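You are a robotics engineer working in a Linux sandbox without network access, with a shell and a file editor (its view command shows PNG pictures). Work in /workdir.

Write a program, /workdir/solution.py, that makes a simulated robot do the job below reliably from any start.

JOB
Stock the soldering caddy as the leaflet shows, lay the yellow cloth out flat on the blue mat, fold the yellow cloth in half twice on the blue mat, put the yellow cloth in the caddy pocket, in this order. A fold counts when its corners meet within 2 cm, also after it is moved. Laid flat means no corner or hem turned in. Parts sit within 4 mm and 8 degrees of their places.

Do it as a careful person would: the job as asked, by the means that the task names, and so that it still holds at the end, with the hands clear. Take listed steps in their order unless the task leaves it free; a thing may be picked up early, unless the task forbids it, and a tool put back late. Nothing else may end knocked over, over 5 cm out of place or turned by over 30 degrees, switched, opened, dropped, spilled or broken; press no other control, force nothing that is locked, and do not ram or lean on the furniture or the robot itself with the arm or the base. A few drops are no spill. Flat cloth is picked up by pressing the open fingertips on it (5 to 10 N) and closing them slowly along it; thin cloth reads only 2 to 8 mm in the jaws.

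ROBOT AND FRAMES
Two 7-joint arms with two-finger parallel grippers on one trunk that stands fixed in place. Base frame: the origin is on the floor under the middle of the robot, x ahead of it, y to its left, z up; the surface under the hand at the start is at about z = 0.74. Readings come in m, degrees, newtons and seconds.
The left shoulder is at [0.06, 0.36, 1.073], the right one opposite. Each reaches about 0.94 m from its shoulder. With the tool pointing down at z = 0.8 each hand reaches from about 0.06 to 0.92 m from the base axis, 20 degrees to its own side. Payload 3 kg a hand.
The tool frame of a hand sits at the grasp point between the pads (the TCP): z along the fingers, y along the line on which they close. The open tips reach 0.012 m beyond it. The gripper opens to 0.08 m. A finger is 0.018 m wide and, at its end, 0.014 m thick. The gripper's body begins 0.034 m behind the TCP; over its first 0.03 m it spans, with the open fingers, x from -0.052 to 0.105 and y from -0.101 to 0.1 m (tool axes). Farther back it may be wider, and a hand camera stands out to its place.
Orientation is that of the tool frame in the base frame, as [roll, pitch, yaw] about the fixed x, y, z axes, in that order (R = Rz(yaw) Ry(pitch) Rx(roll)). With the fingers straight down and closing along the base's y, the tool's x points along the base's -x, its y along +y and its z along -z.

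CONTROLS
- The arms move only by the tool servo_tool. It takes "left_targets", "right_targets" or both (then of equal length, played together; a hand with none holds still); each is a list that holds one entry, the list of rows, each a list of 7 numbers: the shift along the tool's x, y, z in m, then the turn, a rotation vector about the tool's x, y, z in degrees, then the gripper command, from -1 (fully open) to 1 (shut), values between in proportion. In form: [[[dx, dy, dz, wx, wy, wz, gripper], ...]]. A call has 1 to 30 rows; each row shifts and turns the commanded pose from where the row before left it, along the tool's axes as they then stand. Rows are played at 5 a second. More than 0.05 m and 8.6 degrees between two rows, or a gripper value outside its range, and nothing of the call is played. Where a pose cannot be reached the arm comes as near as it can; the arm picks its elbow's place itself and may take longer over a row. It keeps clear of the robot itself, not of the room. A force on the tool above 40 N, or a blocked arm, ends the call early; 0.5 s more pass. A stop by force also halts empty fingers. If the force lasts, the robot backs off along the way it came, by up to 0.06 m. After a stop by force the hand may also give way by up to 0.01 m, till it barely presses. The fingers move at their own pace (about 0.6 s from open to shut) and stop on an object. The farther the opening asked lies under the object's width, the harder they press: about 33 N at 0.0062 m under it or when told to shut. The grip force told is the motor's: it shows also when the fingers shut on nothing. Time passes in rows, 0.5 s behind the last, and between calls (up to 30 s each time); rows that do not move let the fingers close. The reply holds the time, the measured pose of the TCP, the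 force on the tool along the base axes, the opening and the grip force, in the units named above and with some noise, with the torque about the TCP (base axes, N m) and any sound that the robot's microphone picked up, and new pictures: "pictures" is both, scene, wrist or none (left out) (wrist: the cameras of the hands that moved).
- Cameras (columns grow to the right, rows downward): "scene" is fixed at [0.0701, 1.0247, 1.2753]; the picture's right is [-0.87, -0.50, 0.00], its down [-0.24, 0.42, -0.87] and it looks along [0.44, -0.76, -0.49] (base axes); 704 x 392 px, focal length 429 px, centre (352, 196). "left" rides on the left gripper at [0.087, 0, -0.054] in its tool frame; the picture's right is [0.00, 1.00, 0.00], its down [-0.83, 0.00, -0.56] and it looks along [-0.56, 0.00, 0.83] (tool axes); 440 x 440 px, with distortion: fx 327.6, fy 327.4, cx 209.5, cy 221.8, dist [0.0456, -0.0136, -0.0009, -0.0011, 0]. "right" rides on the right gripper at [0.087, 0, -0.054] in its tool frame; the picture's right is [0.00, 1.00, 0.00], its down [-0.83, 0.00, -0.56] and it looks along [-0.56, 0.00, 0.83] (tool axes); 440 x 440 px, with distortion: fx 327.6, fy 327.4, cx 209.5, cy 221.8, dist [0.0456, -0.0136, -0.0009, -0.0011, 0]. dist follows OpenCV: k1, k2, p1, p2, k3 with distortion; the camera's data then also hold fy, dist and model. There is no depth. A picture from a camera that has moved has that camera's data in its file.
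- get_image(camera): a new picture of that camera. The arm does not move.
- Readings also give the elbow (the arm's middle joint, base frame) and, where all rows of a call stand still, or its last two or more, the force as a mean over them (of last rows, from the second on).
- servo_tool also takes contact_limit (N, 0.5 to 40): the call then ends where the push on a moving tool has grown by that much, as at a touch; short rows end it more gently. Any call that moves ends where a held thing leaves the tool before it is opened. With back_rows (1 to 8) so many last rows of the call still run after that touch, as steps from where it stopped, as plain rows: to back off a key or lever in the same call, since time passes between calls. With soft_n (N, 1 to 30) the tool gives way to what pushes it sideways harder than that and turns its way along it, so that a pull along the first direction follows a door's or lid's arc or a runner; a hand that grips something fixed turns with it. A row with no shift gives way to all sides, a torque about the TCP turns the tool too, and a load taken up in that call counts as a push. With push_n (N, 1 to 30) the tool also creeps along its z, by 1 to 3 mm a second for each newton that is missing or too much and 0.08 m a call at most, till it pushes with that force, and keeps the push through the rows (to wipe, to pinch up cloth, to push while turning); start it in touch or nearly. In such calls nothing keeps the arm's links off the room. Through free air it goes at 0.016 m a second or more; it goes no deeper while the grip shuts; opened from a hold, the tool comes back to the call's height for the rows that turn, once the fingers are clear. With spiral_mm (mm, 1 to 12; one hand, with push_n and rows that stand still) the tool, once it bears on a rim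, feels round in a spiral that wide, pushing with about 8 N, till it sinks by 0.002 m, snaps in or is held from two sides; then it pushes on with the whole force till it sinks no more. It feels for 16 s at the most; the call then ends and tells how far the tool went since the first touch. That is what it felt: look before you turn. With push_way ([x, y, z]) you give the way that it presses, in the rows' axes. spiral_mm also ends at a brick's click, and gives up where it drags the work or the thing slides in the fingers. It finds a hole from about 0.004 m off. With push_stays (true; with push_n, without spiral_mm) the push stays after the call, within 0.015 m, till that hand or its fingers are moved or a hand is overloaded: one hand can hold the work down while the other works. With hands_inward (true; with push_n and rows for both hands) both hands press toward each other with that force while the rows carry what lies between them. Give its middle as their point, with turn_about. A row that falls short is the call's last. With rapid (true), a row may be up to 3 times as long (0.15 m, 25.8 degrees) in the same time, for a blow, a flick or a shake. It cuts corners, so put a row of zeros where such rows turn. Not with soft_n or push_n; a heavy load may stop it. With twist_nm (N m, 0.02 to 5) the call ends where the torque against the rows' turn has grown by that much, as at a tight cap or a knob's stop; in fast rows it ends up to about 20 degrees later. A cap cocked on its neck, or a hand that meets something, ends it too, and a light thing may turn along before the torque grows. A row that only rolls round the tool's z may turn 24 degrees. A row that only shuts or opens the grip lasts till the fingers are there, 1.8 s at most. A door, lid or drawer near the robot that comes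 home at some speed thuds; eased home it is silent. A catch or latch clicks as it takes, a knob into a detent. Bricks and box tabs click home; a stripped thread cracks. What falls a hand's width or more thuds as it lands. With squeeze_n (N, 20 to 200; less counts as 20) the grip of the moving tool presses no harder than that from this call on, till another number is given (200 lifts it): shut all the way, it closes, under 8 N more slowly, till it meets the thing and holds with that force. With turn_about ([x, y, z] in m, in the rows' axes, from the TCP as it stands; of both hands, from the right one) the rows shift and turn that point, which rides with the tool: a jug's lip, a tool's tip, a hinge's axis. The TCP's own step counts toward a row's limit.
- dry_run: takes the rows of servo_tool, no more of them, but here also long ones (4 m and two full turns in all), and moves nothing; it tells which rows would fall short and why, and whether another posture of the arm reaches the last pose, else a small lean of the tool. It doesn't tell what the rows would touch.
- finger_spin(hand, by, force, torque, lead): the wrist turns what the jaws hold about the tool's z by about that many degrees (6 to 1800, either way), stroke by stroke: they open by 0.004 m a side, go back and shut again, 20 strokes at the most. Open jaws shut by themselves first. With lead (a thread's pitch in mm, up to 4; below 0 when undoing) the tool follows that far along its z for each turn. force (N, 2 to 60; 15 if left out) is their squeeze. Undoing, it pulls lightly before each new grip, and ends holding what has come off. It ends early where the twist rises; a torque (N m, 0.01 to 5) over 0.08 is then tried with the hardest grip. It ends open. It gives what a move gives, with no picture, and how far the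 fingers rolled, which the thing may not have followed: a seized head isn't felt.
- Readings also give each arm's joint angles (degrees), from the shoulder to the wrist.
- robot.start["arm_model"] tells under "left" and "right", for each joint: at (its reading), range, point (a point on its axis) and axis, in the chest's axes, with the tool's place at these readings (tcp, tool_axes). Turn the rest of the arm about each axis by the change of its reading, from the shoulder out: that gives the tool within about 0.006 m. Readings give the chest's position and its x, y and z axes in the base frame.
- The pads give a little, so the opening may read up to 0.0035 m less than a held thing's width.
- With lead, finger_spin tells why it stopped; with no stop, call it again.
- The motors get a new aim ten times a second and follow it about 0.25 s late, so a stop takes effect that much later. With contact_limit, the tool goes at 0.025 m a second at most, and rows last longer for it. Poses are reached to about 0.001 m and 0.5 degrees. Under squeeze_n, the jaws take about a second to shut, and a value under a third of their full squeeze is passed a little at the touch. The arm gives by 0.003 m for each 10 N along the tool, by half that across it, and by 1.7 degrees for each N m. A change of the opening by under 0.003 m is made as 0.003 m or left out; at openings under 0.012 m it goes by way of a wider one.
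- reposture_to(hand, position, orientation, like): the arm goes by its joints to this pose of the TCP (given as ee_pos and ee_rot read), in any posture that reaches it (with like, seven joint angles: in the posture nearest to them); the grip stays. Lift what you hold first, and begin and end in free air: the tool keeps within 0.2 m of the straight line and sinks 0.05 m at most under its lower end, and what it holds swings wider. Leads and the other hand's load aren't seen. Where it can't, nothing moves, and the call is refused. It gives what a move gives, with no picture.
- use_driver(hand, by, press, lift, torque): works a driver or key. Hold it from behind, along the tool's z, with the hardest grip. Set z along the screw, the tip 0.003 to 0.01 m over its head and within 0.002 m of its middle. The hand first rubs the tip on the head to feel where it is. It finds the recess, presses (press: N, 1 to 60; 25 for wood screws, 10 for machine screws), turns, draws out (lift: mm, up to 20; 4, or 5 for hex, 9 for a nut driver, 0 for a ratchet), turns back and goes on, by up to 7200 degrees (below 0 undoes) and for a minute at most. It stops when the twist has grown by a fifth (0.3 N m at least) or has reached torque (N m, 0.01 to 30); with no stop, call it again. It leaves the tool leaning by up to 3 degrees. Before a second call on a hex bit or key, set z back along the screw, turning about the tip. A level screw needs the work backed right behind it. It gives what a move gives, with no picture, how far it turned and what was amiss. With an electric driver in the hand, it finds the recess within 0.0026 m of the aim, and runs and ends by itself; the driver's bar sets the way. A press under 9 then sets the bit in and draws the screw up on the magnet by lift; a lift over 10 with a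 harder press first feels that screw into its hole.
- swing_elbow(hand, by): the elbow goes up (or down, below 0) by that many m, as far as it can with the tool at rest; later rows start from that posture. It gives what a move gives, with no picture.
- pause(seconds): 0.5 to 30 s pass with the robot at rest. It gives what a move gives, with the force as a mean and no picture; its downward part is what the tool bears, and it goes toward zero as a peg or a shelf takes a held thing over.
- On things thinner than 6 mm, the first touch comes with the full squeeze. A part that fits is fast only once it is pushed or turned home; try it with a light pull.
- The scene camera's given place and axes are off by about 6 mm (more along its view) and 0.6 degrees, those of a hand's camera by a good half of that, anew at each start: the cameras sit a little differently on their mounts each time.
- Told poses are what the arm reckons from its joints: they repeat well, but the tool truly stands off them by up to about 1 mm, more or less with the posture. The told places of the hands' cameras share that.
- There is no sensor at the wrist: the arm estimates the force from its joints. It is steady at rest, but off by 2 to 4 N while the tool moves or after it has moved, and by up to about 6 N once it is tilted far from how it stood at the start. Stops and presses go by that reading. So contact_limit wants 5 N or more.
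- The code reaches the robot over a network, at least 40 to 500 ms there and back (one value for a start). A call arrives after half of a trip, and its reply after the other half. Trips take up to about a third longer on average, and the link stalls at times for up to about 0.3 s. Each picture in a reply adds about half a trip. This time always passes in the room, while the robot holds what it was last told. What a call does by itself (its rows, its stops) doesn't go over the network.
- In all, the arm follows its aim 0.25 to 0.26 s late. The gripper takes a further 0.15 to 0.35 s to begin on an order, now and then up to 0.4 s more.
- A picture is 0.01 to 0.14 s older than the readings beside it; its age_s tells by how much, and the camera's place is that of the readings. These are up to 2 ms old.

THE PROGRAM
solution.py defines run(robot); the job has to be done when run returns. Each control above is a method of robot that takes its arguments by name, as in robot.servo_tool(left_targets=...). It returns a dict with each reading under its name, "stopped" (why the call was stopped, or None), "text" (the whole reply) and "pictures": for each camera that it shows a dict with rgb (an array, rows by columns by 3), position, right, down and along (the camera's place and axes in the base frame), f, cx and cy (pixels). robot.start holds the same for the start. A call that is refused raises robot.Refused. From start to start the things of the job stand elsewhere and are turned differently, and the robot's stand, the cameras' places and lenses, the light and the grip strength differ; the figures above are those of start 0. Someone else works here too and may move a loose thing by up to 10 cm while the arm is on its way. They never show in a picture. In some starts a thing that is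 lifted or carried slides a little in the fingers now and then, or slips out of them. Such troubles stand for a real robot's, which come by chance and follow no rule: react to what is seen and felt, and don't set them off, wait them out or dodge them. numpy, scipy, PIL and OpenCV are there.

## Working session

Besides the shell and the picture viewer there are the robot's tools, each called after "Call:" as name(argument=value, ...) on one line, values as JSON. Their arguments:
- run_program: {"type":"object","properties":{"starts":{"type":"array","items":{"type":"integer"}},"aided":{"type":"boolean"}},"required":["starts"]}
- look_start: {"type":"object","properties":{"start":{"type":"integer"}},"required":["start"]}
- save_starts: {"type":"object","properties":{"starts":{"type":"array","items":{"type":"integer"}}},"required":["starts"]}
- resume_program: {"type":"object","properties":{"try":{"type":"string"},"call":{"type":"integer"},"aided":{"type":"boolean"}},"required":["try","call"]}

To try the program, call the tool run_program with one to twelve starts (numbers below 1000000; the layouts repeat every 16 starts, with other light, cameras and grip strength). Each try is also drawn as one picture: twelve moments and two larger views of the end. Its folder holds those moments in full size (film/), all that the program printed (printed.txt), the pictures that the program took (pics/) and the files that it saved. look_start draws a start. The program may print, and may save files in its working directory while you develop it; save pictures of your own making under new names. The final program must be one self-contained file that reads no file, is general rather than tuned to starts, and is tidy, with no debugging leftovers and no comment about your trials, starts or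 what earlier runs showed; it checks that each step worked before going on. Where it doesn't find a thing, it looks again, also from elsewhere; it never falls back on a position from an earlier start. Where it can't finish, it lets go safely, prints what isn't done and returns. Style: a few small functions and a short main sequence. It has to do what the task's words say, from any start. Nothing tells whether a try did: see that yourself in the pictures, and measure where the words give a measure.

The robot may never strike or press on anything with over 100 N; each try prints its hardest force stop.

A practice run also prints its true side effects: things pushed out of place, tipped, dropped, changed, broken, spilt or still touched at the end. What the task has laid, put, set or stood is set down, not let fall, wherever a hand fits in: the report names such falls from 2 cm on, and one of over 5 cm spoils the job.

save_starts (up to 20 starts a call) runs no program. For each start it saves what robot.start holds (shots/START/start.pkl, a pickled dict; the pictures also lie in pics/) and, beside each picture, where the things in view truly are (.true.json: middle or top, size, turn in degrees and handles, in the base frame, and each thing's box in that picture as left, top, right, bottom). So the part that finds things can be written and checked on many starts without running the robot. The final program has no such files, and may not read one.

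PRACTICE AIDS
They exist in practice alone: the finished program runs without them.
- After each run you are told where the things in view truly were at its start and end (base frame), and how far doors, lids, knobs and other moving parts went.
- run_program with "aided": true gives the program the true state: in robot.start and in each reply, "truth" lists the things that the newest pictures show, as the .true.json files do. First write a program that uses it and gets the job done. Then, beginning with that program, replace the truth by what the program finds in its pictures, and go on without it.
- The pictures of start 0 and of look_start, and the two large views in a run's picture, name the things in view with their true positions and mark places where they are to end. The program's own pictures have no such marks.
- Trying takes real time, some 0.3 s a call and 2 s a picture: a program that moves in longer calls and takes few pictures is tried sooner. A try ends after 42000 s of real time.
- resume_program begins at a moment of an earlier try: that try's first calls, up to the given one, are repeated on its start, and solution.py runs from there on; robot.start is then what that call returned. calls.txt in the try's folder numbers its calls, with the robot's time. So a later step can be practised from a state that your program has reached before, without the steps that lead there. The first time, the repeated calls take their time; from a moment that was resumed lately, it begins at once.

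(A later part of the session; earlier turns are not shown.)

```bash
cd /workdir && ls && wc -l src/*.py
```

```text
__pycache__
b.sh
build.sh
exp
fake.py
lc.sh
lg.sh
lr.sh
m.py
mp.py
off.py
pics
pk.py
runs
seq.py
shots
solution.py
src
start0
t_at.py
t_box.py
t_caddy0.py
t_cal.py
t_cls.py
t_col.py
t_corner.py
t_dbg.py
t_dry.py
t_dry2.py
t_ear.py
t_find.py
t_flaw.py
t_fold.py
t_hov.py
t_lip.py
t_once.py
t_ops.py
t_pin.py
t_place.py
t_plan.py
t_plan2.py
t_plan3.py
t_pocket.py
t_prof.py
t_rel.py
t_res.py
t_seq.py
t_shear.py
t_shear2.py
t_smoke.py
t_top.py
t_track.py
t_train.py
t_train2.py
t_why.py
t_zoom.py
top.py
v
   303 src/a_core.py
   116 src/b_view.py
    52 src/b_view_old.py
    31 src/c_bench.py
    31 src/c_bench_old.py
    99 src/c_parts.py
    96 src/core0.py
    87 src/d_bench.py
   148 src/d_find.py
   351 src/d_stock.py
   285 src/e_cloth.py
   126 src/e_shape.py
    77 src/e_shape_028.py
    93 src/e_shape_033.py
   120 src/e_shape_038.py
   528 src/f_cloth.py
   256 src/f_cloth_021.py
   317 src/f_cloth_024.py
   356 src/f_cloth_028.py
   368 src/f_cloth_033.py
   474 src/f_cloth_038.py
    21 src/g_main.py
    34 src/view0.py
  4369 total
```

```bash
cd /workdir && cat src/a_core.py
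```

```text
import itertools

import cv2
import numpy as np
from scipy import ndimage
from scipy.optimize import least_squares
from scipy.spatial import ConvexHull
from scipy.spatial.transform import Rotation

HANDS = ("left", "right")
SHOULDER = {"left": np.array([0.06, 0.36, 1.073]), "right": np.array([0.06, -0.36, 1.073])}
LENS = np.array([0.087, 0.0, -0.054])
UP = np.array([0.0, 0.0, 1.0])
DOWN = np.diag([-1.0, 1.0, -1.0])
MAT = 0.74


class Unfinished(Exception):
    """The job can't be taken any further."""


# ---------------------------------------------------------------- geometry

def unit(v):
    return np.asarray(v, float) / max(np.linalg.norm(v), 1e-12)


def norm(v):
    return np.linalg.norm(v, axis=-1)


def turn(axis, degrees):
    return Rotation.from_rotvec(unit(axis) * degrees, degrees=True).as_matrix()


def swing(a, b):
    """The least turn that takes one unit vector to another."""
    return turn(np.cross(a, b), np.degrees(np.arctan2(norm(np.cross(a, b)), a @ b)))


def heading(v):
    return np.degrees(np.arctan2(v[1], v[0]))


def toward(degrees):
    return np.array([np.cos(np.radians(degrees)), np.sin(np.radians(degrees))])


def across(v):
    """The level vector a quarter turn to the left of v."""
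    return np.array([-v[1], v[0]])


def nearest(angle, to, period=360):
    return to + (angle - to + period / 2) % period - period / 2


def above(xy, height):
    return np.array([xy[0], xy[1], MAT + height])


def compose(a, b):
    """A pose given in the axes of another; a pose is a place and axes."""
    return a[0] + a[1] @ b[0], a[1] @ b[1]


def inverse(pose):
    return -pose[0] @ pose[1], pose[1].T


def shifted(pose, x):
    return pose[0] + x[:3], Rotation.from_rotvec(x[3:]).as_matrix() @ pose[1]


def placed(points, pose):
    return pose[0] + points @ pose[1].T


def raised(pose, by):
    return pose[0] + UP * by, pose[1]


def angle_between(R, S):
    return np.degrees(Rotation.from_matrix(S.T @ R).magnitude())


def tool(yaw=0.0, pitch=0.0):
    """Fingers down and turned by yaw; a pitch above 0 swings the tips to the camera's side."""
    return turn(UP, yaw) @ turn([0, 1, 0], pitch) @ DOWN


def leaned(R, way, degrees):
    """R with the fingertips swung toward a level direction."""
    return turn([way[1], -way[0], 0], degrees) @ R


def easy_yaw(hand, p):
    """The yaw at which the last wrist joint is in the middle of its range."""
    return heading(p[:2] - SHOULDER[hand][:2]) + (-45 if hand == "left" else 45)


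def reach_left(hand, p, R=DOWN):
    """How far inside the arm's reach a pose lies (below 0: outside)."""
    wrist = p - 0.21 * R[:, 2] - SHOULDER[hand]
    return min(0.718 - np.hypot(norm(wrist[:2]) - 0.088, wrist[2]), norm(wrist[:2]) - 0.315)


def in_reach(hand, p, R):
    """The pose, leaned as little as the arm needs to get there."""
    out = unit(p[:2] - SHOULDER[hand][:2])
    tries = (leaned(R, out, lean) for lean in sorted(range(-40, 42, 2), key=abs))
    return p, next((S for S in tries if reach_left(hand, p, S) > 0.004), R)


def tip_depth(R, opening):
    """How far the fingertips reach below the TCP."""
    return abs(R[2]) @ [0.009, opening / 2 + 0.014, 0.012]


def box(low, high):
    return np.array(list(itertools.product(*zip(low, high))), float)


def circle(radius, z):
    return np.c_[toward(np.arange(0, 360, 10)).T * radius, np.full(36, z)]


def fingers(opening):
    """The corners of both fingers in the tool's axes."""
    side = [(0, 0.012), (0.014, 0.012), (0.027, -0.016), (0.027, -0.034), (0, -0.034)]
    return np.array([[(x, s * (opening / 2 + y), z) for y, z in side for x in (-0.01, 0.01)] for s in (1, -1)])


PALM = [box((-0.023, -0.102, -0.045), (0.023, 0.102, -0.034)), box((-0.03, -0.102, -0.11), (0.03, 0.102, -0.045)),
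        box((-0.052, -0.017, -0.088), (0, 0.017, -0.046)), box((0, -0.016, -0.085), (0.116, 0.016, -0.048)),
        np.r_[circle(0.05, -0.27)[::3], circle(0.05, -0.1)[::3]]]


def forearm(hand, p, R):
    """Where the elbow and the wrist are when the elbow is up."""
    shoulder, z = SHOULDER[hand], R[:, 2]
    top = p - 0.21 * z
    wrist = top - 0.088 * unit(top - shoulder - (top - shoulder) @ z * z)
    way, far = unit(wrist - shoulder), norm(wrist - shoulder)
    part = (far ** 2 + 0.327 ** 2 - 0.393 ** 2) / (2 * far)
    return shoulder + part * way + np.sqrt(max(0.327 ** 2 - part ** 2, 0)) * unit(UP - way[2] * way), wrist


def wrist_bend(hand, p, R):
    """The angle between forearm and tool; the wrist flails where it is small."""
    elbow, wrist = forearm(hand, p, R)
    return np.degrees(np.arccos(unit(wrist - elbow) @ R[:, 2]))


def arm_balls(hand, p, R):
    """Balls (middles, radii) that cover the forearm and the hand."""
    body = np.array([[0, 0, -0.21], [0, 0, -0.15], [0, 0.07, -0.07], [0, -0.07, -0.07], [-0.02, 0, -0.07], [0.095, 0, -0.067]])
    return np.r_[np.linspace(*forearm(hand, p, R), 7), placed(body, (p, R))], np.array([0.06] * 8 + [0.05, 0.032, 0.032, 0.032, 0.022])


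def arms_apart(left, right):
    """The clearance between the arms at two poses."""
    (a, r), (b, s) = arm_balls("left", *left), arm_balls("right", *right)
    return (norm(a[:, None] - b) - r[:, None] - s).min()


# ---------------------------------------------------------------- moving

def split(hand, p, R):
    """A pose as place, lean and yaw, in which straight paths stay clear of the wrist's limits."""
    axis = np.cross(-UP, R[:, 2])
    lean = unit(axis) * np.degrees(np.arctan2(norm(axis), -R[2, 2]))
    flat = Rotation.from_rotvec(-lean, degrees=True).as_matrix() @ R @ DOWN
    return np.r_[p, lean[:2], nearest(heading(flat[:, 0]), easy_yaw(hand, p))]


def join(a):
    return a[:3], Rotation.from_rotvec([a[3], a[4], 0], degrees=True).as_matrix() @ tool(a[5])


class Rig:
    """The robot, moved by poses in the base frame."""

    def __init__(self, robot):
        self.robot, self.now = robot, robot.start
        self.opening = {hand: min(self.width(hand), 0.08) for hand in HANDS}
        self.mount = {hand: np.zeros(6) for hand in HANDS}

    def pose(self, hand):
        angles = self.now[hand + "_ee_rot"]
        return np.array(self.now[hand + "_ee_pos"]), Rotation.from_euler("xyz", angles, degrees=True).as_matrix()

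    def width(self, hand):
        return self.now[hand + "_grip_width"]

    def view(self, hand):
        reply = self.robot.get_image(camera=hand)
        note_truth(reply)  #DEV
        p, R = self.pose(hand)
        return View(reply["pictures"][hand], self.mount[hand], p + fingers(self.width(hand)) @ R.T)

    def rows(self, hand, track):
        (p, R), rows = self.pose(hand), []
        for q, S, opening in track:
            spin = Rotation.from_matrix(R.T @ S).as_rotvec(degrees=True)
            rows.append([float(v) for v in (*R.T @ (q - p), *spin, np.clip(1 - opening / 0.04, -1, 1))])
            p, R = q, S
        return [rows]

    def rows_done(self, tracks):
        """How far a call for both hands got; it ends at a row that falls short."""
        off = sum(np.array([norm(p - self.pose(h)[0]) + angle_between(R, self.pose(h)[1]) / 1000 for p, R, _ in track[:30]])
                  for h, track in tracks.items())
        if off[-1] > 0.012: log("  ENDED", self.now["t"], len(off) - np.argmin(off[::-1]), len(off), off.min())  #DEV
        return len(off) - (np.argmin(off[::-1]) if off[-1] > 0.012 else 0)

    def play(self, tracks, **options):
        """Plays one (place, axes, opening) per row and hand; tells why it was stopped, if it was."""
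        for call in range(10):
            if not all(self.is_at(h, *track[0][:2], 0.0499, 8.5) for h, track in tracks.items()):
                bridge = self.tracks({h: track[:1] for h, track in tracks.items()}, 0.2)
                tracks = {h: [*bridge[h], *track[1:]] for h, track in tracks.items()}
                log("  LAG", self.now["t"], len(bridge[next(iter(bridge))]))  #DEV
            self.now = self.robot.servo_tool(**{h + "_targets": self.rows(h, track[:30]) for h, track in tracks.items()}, **options)
            done = self.rows_done(tracks) if len(tracks) > 1 and not self.now["stopped"] and "push_n" not in options else 30
            self.opening.update({h: track[:done][-1][2] for h, track in tracks.items()})
            tracks = {h: track[done:] for h, track in tracks.items()}
            note_truth(self.now)  #DEV
            if self.now["stopped"]: log("  STOP", self.now["t"], self.now["stopped"][:150])  #DEV
            if self.now["stopped"] or not any(tracks.values()):
                break
        return self.now["stopped"]

    def tracks(self, ways, speed):
        """Rows through each hand's goals (place, axes or None[, opening]), the hands keeping step."""
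        at = {h: np.r_[split(h, *self.pose(h)), self.opening[h]] for h in ways}
        tracks = {h: [] for h in ways}
        for goals in zip(*ways.values()):
            to = {h: np.r_[np.r_[g[0], at[h][3:6]] if g[1] is None else split(h, *g[:2]), g[2] if g[2:] else at[h][6]]
                  for h, g in zip(ways, goals)}
            steps = max(max(norm((to[h] - at[h])[:3]) * 5 / speed, norm((to[h] - at[h])[3:6]) / 7, 1) for h in ways)
            for s, h in itertools.product(np.linspace(0, 1, int(np.ceil(steps)) + 1)[1:], ways):
                a = at[h] + s * (to[h] - at[h])
                tracks[h].append((*join(a), a[6]))
            at = to
        return tracks

    def move(self, ways, speed=0.2, **options):
        return self.play(self.tracks(ways, speed), **options)

    def is_at(self, hand, p, R, gap=0.003, degrees=1.5):
        q, S = self.pose(hand)
        return norm(q - p) < gap and angle_between(R, S) < degrees

    def go(self, ways, speed=0.24):
        """Moves through free air and makes up for what fell short; tells whether the hands got there."""
        ends = {h: [track[-1]] for h, track in self.tracks(ways, speed).items()}
        for attempt in range(3):
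            if self.move(ends if attempt else ways, speed):
                return False
            if all(self.is_at(h, *ends[h][0][:2]) for h in ends):
                return True
            log("  SHORT", self.now["t"], {h: np.round(split(h, *self.pose(h)) - split(h, *ends[h][0][:2]), 3).tolist() for h in ends})  #DEV
        return False

    def can_reach(self, ways):
        """Whether the arms get through the goals, each other and their own limits counted."""
        tracks = {h: track[(len(track) - 1) % 4::4] for h, track in self.tracks(ways, 0.24).items()}
        try:
            text = self.robot.dry_run(**{h + "_targets": self.rows(h, track[-30:]) for h, track in tracks.items()})["text"]
        except self.robot.Refused as why:
            log("  REFUSED", why)  #DEV
            return False
        if "every row is in reach" not in text: log("  dry", text[:400].replace("\n", " "))  #DEV
        return "every row is in reach" in text

    def unwind(self, hand, goal=None):
        """Brings an elbow that has swung aside back up, or a stuck arm to its goal; the hand must be in free air."""
        angles, (p, R) = self.now[hand + "_joint angles"], goal or self.pose(hand)
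        if abs(angles[2]) < 25 and (abs(angles[4]) < 25 or R[2, 2] > -0.95) and self.is_at(hand, p, R, 0.02, 8):
            return
        side, out = 1 if hand == "right" else -1, heading(p[:2] - SHOULDER[hand][:2])
        like = [side * out, 0, 0, 120, 0, 60, side * (out - split(hand, p, R)[5])]
        try:
            self.now = self.robot.reposture_to(hand=hand, position=p.tolist(), like=[float(a) for a in like],
                                               orientation=Rotation.from_matrix(R).as_euler("xyz", degrees=True).tolist())
            log("  unwind", hand, angles, self.now[hand + "_joint angles"])  #DEV
        except self.robot.Refused as why:
            log("  unwind refused", why)  #DEV
            pass

    def travel(self, hand, p, R):
        """Takes the empty hand to a pose high over the bench, keeping it off its shoulder."""
        here, out = self.pose(hand)[0], self.pose(hand)[0] - SHOULDER[hand]
        clear = here + np.r_[unit(out[:2]) * max(0.42 - norm(out[:2]), 0), max(MAT + 0.16 - here[2], 0)]
        self.go({hand: [(clear, None)] * bool(norm(clear - here) > 0.01) + [(p, R, 0.08)]})
        self.unwind(hand, (p, R))

    def lift(self, hands, height):
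        """Takes the hands straight up to at least this height over the mat."""
        self.move({h: [(np.maximum(self.pose(h)[0], [-9, -9, MAT + height]), None)] for h in hands})
```

```bash
cd /workdir && cat src/f_cloth.py | head -420
```

```text
# ---------------------------------------------------------------- the cloth: taking it and laying it

BITE, GAP, INSET = 0.045, 0.008, 0.009
THICK, RIDGE = 0.002, 0.044
EMPTY, FOURFOLD = 0.0009, 0.0033


class Pinch:
    """A grip on the cloth's edge: one finger on the mat outside it, the other on the cloth."""

    def __init__(self, hand, point, normal, to_partner, layers=1, lean=None, bite=BITE):
        self.hand, self.point, self.normal, self.layers = hand, point, normal, layers
        self.bite, self.wide, self.floor = bite, bite + GAP, 0.0
        self.calm, self.least = (-0.2, EMPTY) if layers == 1 else (0.0, FOURFOLD)
        self.inward = across(normal) * np.sign(across(normal) @ to_partner)
        self.yaw = heading(self.inward)
        if lean is None:
            lean = np.interp(norm(to_partner), [0.13, 0.22], [14 if hand == "left" else 22, 0])
        self.upright = leaned(tool(self.yaw), self.inward, lean)
        self.R = leaned(self.upright, -normal, 0.4 + 1.6 * layers)
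        self.start, self.end = point - normal * (bite - GAP) / 2, point - normal * (bite - 0.006)

    def pose(self, xy, height, turned=0.0):
        """The pose that has the shut fingertips at a height over the mat."""
        p, R = in_reach(self.hand, above(xy, height + 0.012), turn(UP, turned) @ self.upright)
        return above(xy, height + tip_depth(R, 0.002)), R

    def pressing(self, height):
        return in_reach(self.hand, above(self.start, self.floor + THICK * self.layers + height + tip_depth(self.R, self.wide)), self.R)

    def margin(self, terrain):
        """The least room that the reach, the mat's edge and the things on the bench leave to this grip."""
        p = above(self.start, self.floor + 0.004 + tip_depth(self.R, self.wide))
        wrist = abs(nearest(self.yaw - easy_yaw(self.hand, p), 0))
        reach = min(reach_left(self.hand, above(xy, 0.014), self.R) for xy in (self.start, self.end))
        on_mat = (self.point + self.normal * (GAP + 0.014) - terrain.bench.corner)[0] + 0.008
        return min(reach + 0.01, on_mat, (150 - wrist) / 1000, self.stretch() - self.calm, terrain.room_for_hand((p, self.R), self.wide))

    def stretch(self):
        """How far the arm is out beyond the folded postures in which a pressing hand chatters."""
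        return norm(self.end - 0.21 * self.R[:2, 2] - SHOULDER[self.hand][:2]) - 0.47


class Ridge(Pinch):
    """A grip with both fingers on the cloth, which rises between them along the line to the other hand."""

    def __init__(self, hand, point, to_partner, layers, leans):
        super().__init__(hand, point, across(unit(to_partner)), to_partner, layers)
        self.start = self.end = point
        self.wide, self.calm, self.least = RIDGE, 0.02, EMPTY
        for lean in leans:
            self.R = self.upright = leaned(tool(self.yaw), to_partner, lean)
            if self.stretch() > 0.06:
                break


class HemRidge(Ridge):
    """The left hand's ridge at the hems of two layers: it lands nearly upright, and then tips onto the lower one."""

    def __init__(self, hem, to_partner):
        super().__init__("left", hem + to_partner * 0.002, to_partner, 2, [6])
        self.upright, self.least = leaned(self.R, to_partner, 16), FOURFOLD


def edge_grips(left, right, outward, leans=(None, None), **options):
    """Both hands' grips on the edge between two corners."""
    along = unit(left - right)
    left, right = left - along * INSET, right + along * INSET
    return [Pinch("left", left, outward, right - left, lean=leans[0], **options),
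            Pinch("right", right, outward, left - right, lean=leans[1], **options)]


def sheet_grips(corners):
    """Both ends of the open cloth's middle line."""
    left, right = corners[:2].mean(0), corners[2:].mean(0)
    way = unit(right - left)
    return [Ridge("left", left + way * 0.018, way, 1, [0]), Ridge("right", right - way * 0.018, -way, 1, [0, 8, 15, 22])]


def strip_grips(hem, spine):
    """Both ends of the strip's middle line."""
    way = unit(spine - hem)
    return [HemRidge(hem, way), Ridge("right", spine - way * 0.012, -way, 2, [24])]


def stack_grips(corners):
    """Both ends of the folded cloth's near edge."""
    return edge_grips(corners[0], corners[3], across(unit(corners[0] - corners[3])), (5, 24), layers=4, bite=0.037)


def elbow_room(grips):
    return min(arms_apart(*((above(xy, 0.014), g.R) for g, xy in zip(grips, places)))
               for places in ([g.start for g in grips], [g.end for g in grips]))


def come_over(rig, grips):
    """Brings the open hands just over their grips, the left one from its own side."""
    if all(g.hand == "left" for g in grips):
        rig.travel("right", *RIGHT_REST)
    for g in grips[::-1]:
        p, R = g.pressing(0.12)
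        aside = [0, 0.12, 0.03] if g.hand == "left" and len(grips) > 1 else 0
        if not rig.go({g.hand: [in_reach(g.hand, p + aside, g.R) + (g.wide,)]}):
            return False
    return rig.go({g.hand: [g.pressing(height) for height in (0.08, 0.035, 0.02, 0.012, 0.008)] for g in grips})


def stroke(rig, grip, shift, tip):
    """Presses both hands down, while the left one slides inward or tips about its fingertips."""
    (p, R), steps = rig.pose("left"), np.clip(np.arange(8) / 5, 0, 1)
    axes = [leaned(R, grip.inward, tip * s) for s in steps]
    track = [(p + (R - S)[:, 2] * 0.012 + np.r_[grip.inward * shift * s, 0], S, grip.wide) for s, S in zip(steps, axes)]
    rig.play({"left": track, "right": [(*rig.pose("right"), grip.wide)] * 8}, push_n=7, squeeze_n=200)


def bare_lower_hem(rig, grip):
    """Slides the top layer back till enough of the hem below it shows, and tips the fingers onto that."""
    stroke(rig, grip, 0, 0)
    stroke(rig, grip, 0.011, 0)
    view, (p, R), behind = rig.view("left"), rig.pose("left"), np.arange(0.04, 0, -0.0005)
    on_cloth = sample(yellow(view), view.pixels(above(p + R[:, 2] * 0.012, 0) - np.outer(behind, np.r_[grip.inward, 0]))) > 0.5
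    more = 0.014 - max(behind[on_cloth], default=0)
    log("  hem lacks", more)  #DEV
    if more > 0.002:
        stroke(rig, grip, more, 0)
    stroke(rig, grip, 0, 16)


def gather(rig, grips):
    """Presses the open fingers on the cloth and shuts them slowly."""
    hands, least = [g.hand for g in grips], 0.01 + THICK * grips[-1].layers
    for attempt in range(3):
        wide = min(grips[0].wide, max(rig.width(hand) for hand in hands))
        openings = np.r_[[wide] * 6, np.arange(wide - 0.0045, least + 0.001, -0.0045), [least] * 2]
        shifts = (wide - np.r_[wide, wide, openings[:-2]]) / 2
        stop = rig.play({g.hand: [(rig.pose(g.hand)[0] + np.r_[unit(g.end - g.start), 0] * s, rig.pose(g.hand)[1], opening)
                                  for s, opening in zip(shifts, openings)] for g in grips}, push_n=7, squeeze_n=200)
        if not stop or max(rig.width(hand) for hand in hands) < 0.02:
            break
    rig.play({hand: [(*raised(rig.pose(hand), 0.001), 0)] * 4 for hand in hands}, pictures=PICS)


def pinch_up(rig, grips):
    """Takes the cloth by these grips; lets go again unless all hands hold all its layers."""
    hands = [g.hand for g in grips]
    if come_over(rig, grips):
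        if isinstance(grips[0], HemRidge):
            bare_lower_hem(rig, grips[0])
        gather(rig, grips)
        for g in grips:
            if rig.width(g.hand) < EMPTY and rig.go({g.hand: [g.pressing(up) + (g.wide,) for up in (0.012, 0.02, 0.02, 0.012, 0.008)]}):
                log("  REGRIP", g.hand)  #DEV
                gather(rig, [g])
        say(rig, "pinched %s %d stretch %s" % (type(grips[0]).__name__, grips[-1].layers, np.round([g.stretch() for g in grips], 2)), hands)  #DEV
        if all(rig.width(g.hand) > g.least for g in grips):
            return True
    log("  PINCH FAILED")  #DEV
    rig.play({hand: [(*raised(rig.pose(hand), up), 0.04) for up in (0.003, 0.004, 0.005, 0.02, 0.05)] for hand in hands})
    return False


class Carry:
    """The hands that hold the cloth; they move as one, given by their middle and the heading along the held edge."""

    def __init__(self, rig, grips):
        self.rig, self.grips, self.hands = rig, grips, [g.hand for g in grips]
        places = [rig.pose(g.hand)[0][:2] if rig else g.end for g in grips]
        self.start, self.half = np.mean(places, 0), norm(places[0] - places[-1]) / 2
        self.line = nearest(heading(places[0] - places[-1] if self.half else across(grips[0].normal)), 80)

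    def poses(self, middle, height, line):
        return [g.pose(middle + toward(line) * self.half * side, height, line - self.line) for g, side in zip(self.grips, (1, -1))]

    def move(self, stages, speed, **options):
        return self.rig.move(dict(zip(self.hands, zip(*(self.poses(*stage) for stage in stages)))), speed, **options)

    def lift(self, over, to, height, line):
        """Peels the cloth off the mat and takes it, hanging, to a place."""
        over = (self.start + over) / 2
        stages = [(self.start, 0.04, self.line), (over, height * 0.7, self.line)]
        stages += [(over + (to - over) * s, height + 0.02, self.line + (line - self.line) * s) for s in (0.2, 0.4, 0.6, 0.8, 1)]
        self.move(stages + [(to, height, line)] * 3, 0.18, pictures=PICS)

    def tighten(self, middle, height, line, most):
        """Parts the hands, each by so much at the most, till the cloth between them is taut."""
        track, before = [], self.half
        for self.half in np.arange(before, np.clip(0.139, before, before + most) + 0.003, 0.0025):
            track.append([pose + (0,) for pose in self.poses(middle, height, line)])
        stop = self.rig.play(dict(zip(HANDS, zip(*track))), contact_limit=6)
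        self.half = norm(self.rig.pose("left")[0] - self.rig.pose("right")[0]) / 2 - 0.003 * bool(stop)
        say(self.rig, "tightened %.3f to %.3f" % (2 * before, 2 * self.half))  #DEV

    def lay(self, hem, way, length, laid, line, floor=0.0, drag=0.05):
        """Lays so much of the hanging length along a way, the trailing hem ending at a place."""
        top = floor + length
        stages = [(hem - way * drag, top + 0.012), (hem - way * (drag - 0.04), top - 0.008), (hem + way * (laid + 0.025), top - laid - 0.01)]
        self.move([stage + (line,) for stage in stages], 0.12, pictures=PICS)

    def is_flipped(self, way, line):
        """Whether cloth that is laid along a way comes to lie the other side up."""
        return toward(heading(self.grips[0].normal) + line - self.line) @ way < 0

    def let_go(self, way, flipped, wide=BITE + GAP):
        """Opens the fingers so that the cloth between them unrolls along the way; a hem that is turned over is wiped open."""
        if flipped:
            steps = [(0, 0, 0.03), (0, 0, 0.03)] + [(s, 0, 0.03) for s in np.arange(0.014, wide + 0.022, 0.012)]
        else:
            opening = np.linspace(0.02, wide, 5)
            steps = [(s / 2, 0, w) for s, w in zip(np.r_[0, 0, opening], np.r_[opening, wide, wide])]
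        steps += [(steps[-1][0], up, steps[-1][2]) for up in (0.02, 0.05)]
        tracks = {hand: [] for hand in self.hands}
        for hand, (s, up, opening) in itertools.product(self.hands, steps):
            p, R = self.rig.pose(hand)
            q, S = in_reach(hand, p + np.r_[way * s, up], R)
            tracks[hand].append((q + UP * (tip_depth(S, opening) - tip_depth(R, 0.002)), S, opening))
        self.rig.play(tracks, pictures=PICS)


# ---------------------------------------------------------------- the cloth: where to lay it

def room_on_mat(terrain, corners):
    x, y = (corners - terrain.bench.corner).T
    return min(x.min() - 0.005, y.min() + 0.405, terrain.room(np.c_[corners, [MAT + 0.003] * 4]).min() - 0.012)


def carry_margins(terrain, grips, line, stages):
    """The room for both hands at these stages (middle, height, how far they may lean to reach) of laying the cloth."""
    carry = Carry(None, grips)
    for middle, height, lean in stages:
        for g, side in zip(grips, (1, -1)):
            yield lean + reach_left(g.hand, above(middle + toward(line) * carry.half * side, height), turn(UP, line - carry.line) @ g.upright)
        poses = carry.poses(middle, height, line)
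        yield 2 * (arms_apart(*poses) - 0.04)
        yield from (terrain.room_for_hand(pose, 0.03) + 0.01 for pose in poses)


def grip_margins(terrain, grips):
    yield from (g.stretch() - g.calm for g in grips)
    yield 2 * (elbow_room(grips) - 0.04)
    yield from (g.margin(terrain) for g in grips)


def flat_margins(terrain, middle, u):
    """The room for laying the open cloth, for taking its far edge and for taking its middle line."""
    corners = corners_of(middle, u, SIDE, SIDE)
    yield room_on_mat(terrain, corners)
    yield from grip_margins(terrain, sheet_grips(corners))
    grips = edge_grips(corners[1], corners[2], u)
    yield from grip_margins(terrain, grips)
    yield from carry_margins(terrain, grips, heading(u) + 90, [(middle - u * 0.11, 0.01, 0.06), (middle + u * 0.17, 0.27, 0.12)])


def strip_margins(terrain, middle, u):
    """The room for laying the cloth as a strip along u with its spine on the right, and for taking that up."""
    hem, spine = (middle + across(u) * side * SIDE / 4 for side in (1, -1))
    yield room_on_mat(terrain, corners_of(middle, u, SIDE, SIDE / 2))
    yield from grip_margins(terrain, strip_grips(hem, spine))
    grips = sheet_grips(corners_of(middle, u, SIDE, SIDE))
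    yield from carry_margins(terrain, grips, heading(u), [(hem, 0.13, 0.05), (spine, 0.01, 0.04)])


def stack_margins(terrain, middle, u):
    """The room for laying the cloth folded twice, from far to near, and for taking it up again."""
    corners = corners_of(middle, u, SIDE / 2, SIDE / 2)
    yield room_on_mat(terrain, corners)
    yield from grip_margins(terrain, stack_grips(corners))
    grips = strip_grips(corners[:2].mean(0) - across(u) * 0.013, corners[2:].mean(0))
    yield from carry_margins(terrain, grips, heading(u) + 90, [(middle + u * 0.16, 0.14, 0.08), (middle - u * 0.06, 0.012, 0.03)])


def best_place(terrain, headings, margins, ahead=0.21):
    """The middle and the direction that leave the most room."""
    best, most = None, -1.0
    for step in (0.02, 0.005):
        centre, angles = (best[0], heading(best[1]) + np.array([-3, 0, 3])) if best else (terrain.bench.corner + [ahead, -0.18], headings)
        for x, y, angle in itertools.product(*[range(-2, 3) if best else sorted(range(-4, 5), key=abs)] * 2, angles):
            place, least = (centre + step * np.array([x, y]), toward(angle)), 1.0
            for margin in margins(terrain, *place):
                least = min(least, margin)
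                if least <= most:
                    break
            else:
                best, most = place, least
    log("  place", best[0] - terrain.bench.corner, heading(best[1]), np.round(list(margins(terrain, *best)), 3))  #DEV
    return best


# ---------------------------------------------------------------- the cloth: laying it flat

def tip_grips(shape, top_only):
    """One-hand grips at the outline's tips, by the edge or on the top layer, each with its tip."""
    for i, hand, side in itertools.product(shape.tips or [0], HANDS, (1, -1)):
        out = shape.line(i - 15, i + 15)[1]
        if top_only:
            yield i, Ridge(hand, shape[i] - out * 0.045, out * side, 2, [0])
        else:
            yield i, Pinch(hand, shape[i] - out * 0.004, out, across(out) * side)


def draw_out(rig, bench, shape, grip):
    """Lifts the cloth with one hand and draws it out on the mat, so that a corner of it trails; tells where the hand was."""
    hand, row = grip.hand, min(0.29, 0.58 - bench.corner[0])
    end, way = (bench.corner + [row, -0.37], toward(-87)) if hand == "right" else (bench.corner + [row - 0.14, -0.07], toward(125))
    if not pinch_up(rig, [grip]):
        return grip.point
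    R = tool(nearest(grip.yaw + heading(way) - heading(grip.normal), easy_yaw(hand, above(end, 0)), 180))
    back = max(s for s in np.arange(0.1, 0.34, 0.02) if s < 0.11 or reach_left(hand, above(end - way * s, 0.36)) > -0.1)
    rig.go({hand: [(above(grip.end, 0.08), None), in_reach(hand, above(shape.middle, 0.3), grip.R), in_reach(hand, above(end - way * back, 0.38), R)]})
    rig.move({hand: [in_reach(hand, above(end - way * back * s, z), R) for s, z in ((0.85, 0.31), (0.55, 0.19), (0.1, 0.045), (0, 0.03))]})
    Carry(rig, [grip]).let_go(way, R[:2, 1] @ way * (grip.upright[:2, 1] @ grip.normal) < 0, 0.03)
    return end + way * BITE / 2


def sweep(rig, terrain, shape, tried):
    """Draws the cloth out by its best tip."""
    grips = []
    for i, grip in tip_grips(shape, shape.is_folded()):
        worth = shape.corner(i)[1] + 8 * norm(shape[i] - shape.middle) - sum(norm(shape[i] - p) < 0.06 for p in tried)
        worth += 0.2 * (grip.hand == "right") - abs(nearest(grip.yaw - easy_yaw(grip.hand, above(shape[i], 0)), 0)) / 1000
        grips.append((worth + 30 * min(grip.margin(terrain), 0) - 2 * (grip.margin(terrain) < 0) + 6 * min(grip.stretch(), 0), grip))
    grip = max(grips, key=lambda pair: pair[0])[1]
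    log("  sweep", grip.hand, grip.point, shape.is_folded())  #DEV
    return tried[-2:] + [draw_out(rig, terrain.bench, shape, grip)]


def fetch_back(rig, terrain, shape):
    """Draws cloth that lies on the caddy or its board back onto the mat."""
    spots = [shape.middle + (point - shape.middle) * s for point in shape.ring[::20] for s in (0.2, 0.5, 0.7)]
    grips = [Ridge("right", spot, toward(yaw), 4, [0]) for spot in spots for yaw in (0, 45, 90)]
    for grip in grips:
        grip.floor = terrain.heights[terrain.cell(grip.point)] - MAT
    log("  fetch back")  #DEV
    return [draw_out(rig, terrain.bench, shape, max(grips, key=lambda grip: grip.margin(terrain)))]


def beside(shape, tip, side):
    """The place on the outline next to a tip at which to grip it, and the outward normal there."""
    point, normal = shape.line(tip + 2 * side, tip + 14 * side)
    return point + across(normal) * side * (INSET - 0.016), normal


def spread_choices(shape):
    """Pairs of places on the outline to lift the cloth by, each with its worth; the first is at a corner."""
    looks = {i: shape.corner(i)[1] for i in shape.tips}
    for i, s, k in itertools.product(shape.tips, (-1, 1), range(60, 200)):
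        j = i + k * s
        length, other = norm(shape[j] - shape[i]), looks.get(j % len(shape.ring))
        if other is not None and -0.06 < length - SIDE < 0.02:
            worth = looks[i] + other + (0.2 + looks[i] * other) * np.exp(-((length - SIDE + 0.005) / 0.02) ** 2)
            yield worth - 8 * shape.waviness(i, j), beside(shape, i, s), beside(shape, j, -s)
        elif k % 4 == 0 and 0.14 < length < 0.28 and shape.waviness(j - 14, j + 14) < 0.008:
            worth = 1.5 * looks[i] - 2 * abs(length - 0.22) - 10 * shape.waviness(j - 14, j + 14)
            yield worth - 5 * shape.waviness(i, j), beside(shape, i, s), shape.line(j - 9, j + 9)


def plan_spread(terrain, shape, tried):
    """The best two grips that the hands can take, and the hand that has the corner; far edges come to lie flatter."""
    plans = []
    for (worth, *places), hands in itertools.product(spread_choices(shape), (HANDS, HANDS[::-1])):
        apart = places[0][0] - places[1][0]
        grips = sorted((Pinch(h, *place, apart * s) for h, place, s in zip(hands, places, (-1, 1))), key=lambda g: g.hand)
        line = nearest(heading(grips[0].end - grips[1].end), 80)
        if -5 < line < 175:
            worth -= abs(line - 90) / 400 + sum(0.25 * (norm(g.point - p) < 0.05) for g in grips for p in tried)
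            worth += 1.2 * shape.area / SIDE ** 2 * all(g.normal @ toward(line - 90) > 0 for g in grips)
            plans.append((worth + 4 * sum(min(g.stretch(), 0) for g in grips), grips, hands[0]))
    for worth, grips, lead in sorted(plans, key=lambda plan: -plan[0]):
        if worth > -0.3 and min(g.margin(terrain) for g in grips) > 0 and elbow_room(grips) > 0.055:
            log("  plan", worth, lead, np.array([g.point for g in grips]), elbow_room(grips))  #DEV
            return grips, lead


def spread(rig, shape, place, tried, grips, lead):
    """Lifts the cloth with both hands till it hangs free, and lays it down from far to near."""
    if not pinch_up(rig, grips):
        return tried + [g.point for g in grips] * 2
    carry, (middle, u) = Carry(rig, grips), place
    line, length = heading(u) + 90, SIDE - BITE
    carry.lift(shape.middle, middle + u * 0.1, length + 0.04, line)
    carry.tighten(middle + u * 0.1, length + 0.04, line, 0.07)
    rest = max(SIDE / 2 - INSET - carry.half - 0.015, 0)
    end = middle - u * (length - SIDE / 2) + toward(line) * (rest if lead == "left" else -rest)
    length += min(rest, 0.025)
    carry.lay(end + u * length, -u, length, length - 0.045, line)
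    carry.move([(end, 0.005, line)], 0.1)
    log("  laid flipped", carry.is_flipped(-u, line))  #DEV
    carry.let_go(-u, carry.is_flipped(-u, line))
    return [rig.pose(hand)[0][:2] for hand in HANDS]


def wipe(rig, terrain, hand, corner, out, length):
    """Strokes a corner outward with shut fingertips, just clear of the mat."""
    stages = [(length, 0.13), (length, 0.03), (length, 0.012), (length, 0.0035), (0.012, 0.0035), (0.007, 0.0035), (0.007, 0.012)]
    strokes = []
    for yaw in heading(out) + np.arange(0, 360, 45):
        axes = [in_reach(hand, above(corner - out * back, 0.014), tool(yaw))[1] for back, _ in stages]
        poses = [(above(corner - out * back, height + tip_depth(R, 0)), R, 0) for (back, height), R in zip(stages, axes)]
        room = min(min(terrain.room_for_hand(pose[:2], 0), reach_left(hand, *pose[:2]) + 0.01, 0.015) for pose in poses[3:6])
        strokes.append((room - abs(nearest(yaw - easy_yaw(hand, poses[0][0]), 0)) / 20000, poses))
    room, poses = max(strokes, key=lambda stroke: stroke[0])
    log("  wipe", hand, corner, length, room)  #DEV
    if room > 0 and rig.go({hand: poses[:2]}):
        rig.move({hand: poses[2:]}, 0.06)
    rig.lift([hand], 0.14)


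def smooth(rig, terrain, shape, u):
    """Wipes out the corners that are turned in; gives the shape as seen from right above it then."""
    for look in range(3):
        shape = look_at_cloth(rig, terrain.bench, shape.middle)
        middle, u, size = shape.frame(u)
        corners = corners_of(middle, u, *size)
        missing = shape.missing(corners)
        shape.flaw()  #DEV
        if look == 2 or not 0.005 + 0.003 * look < missing.max() < 0.04:
            return shape
        for hand, ends in (("right", (2, 3)), ("left", (0, 1))):
            for i in (i for i in ends if missing[i] > 0.005):
                wipe(rig, terrain, hand, corners[i], unit(corners[i] - middle), 2 * missing[i] + 0.04)
                park(rig, terrain.bench, hand)
```

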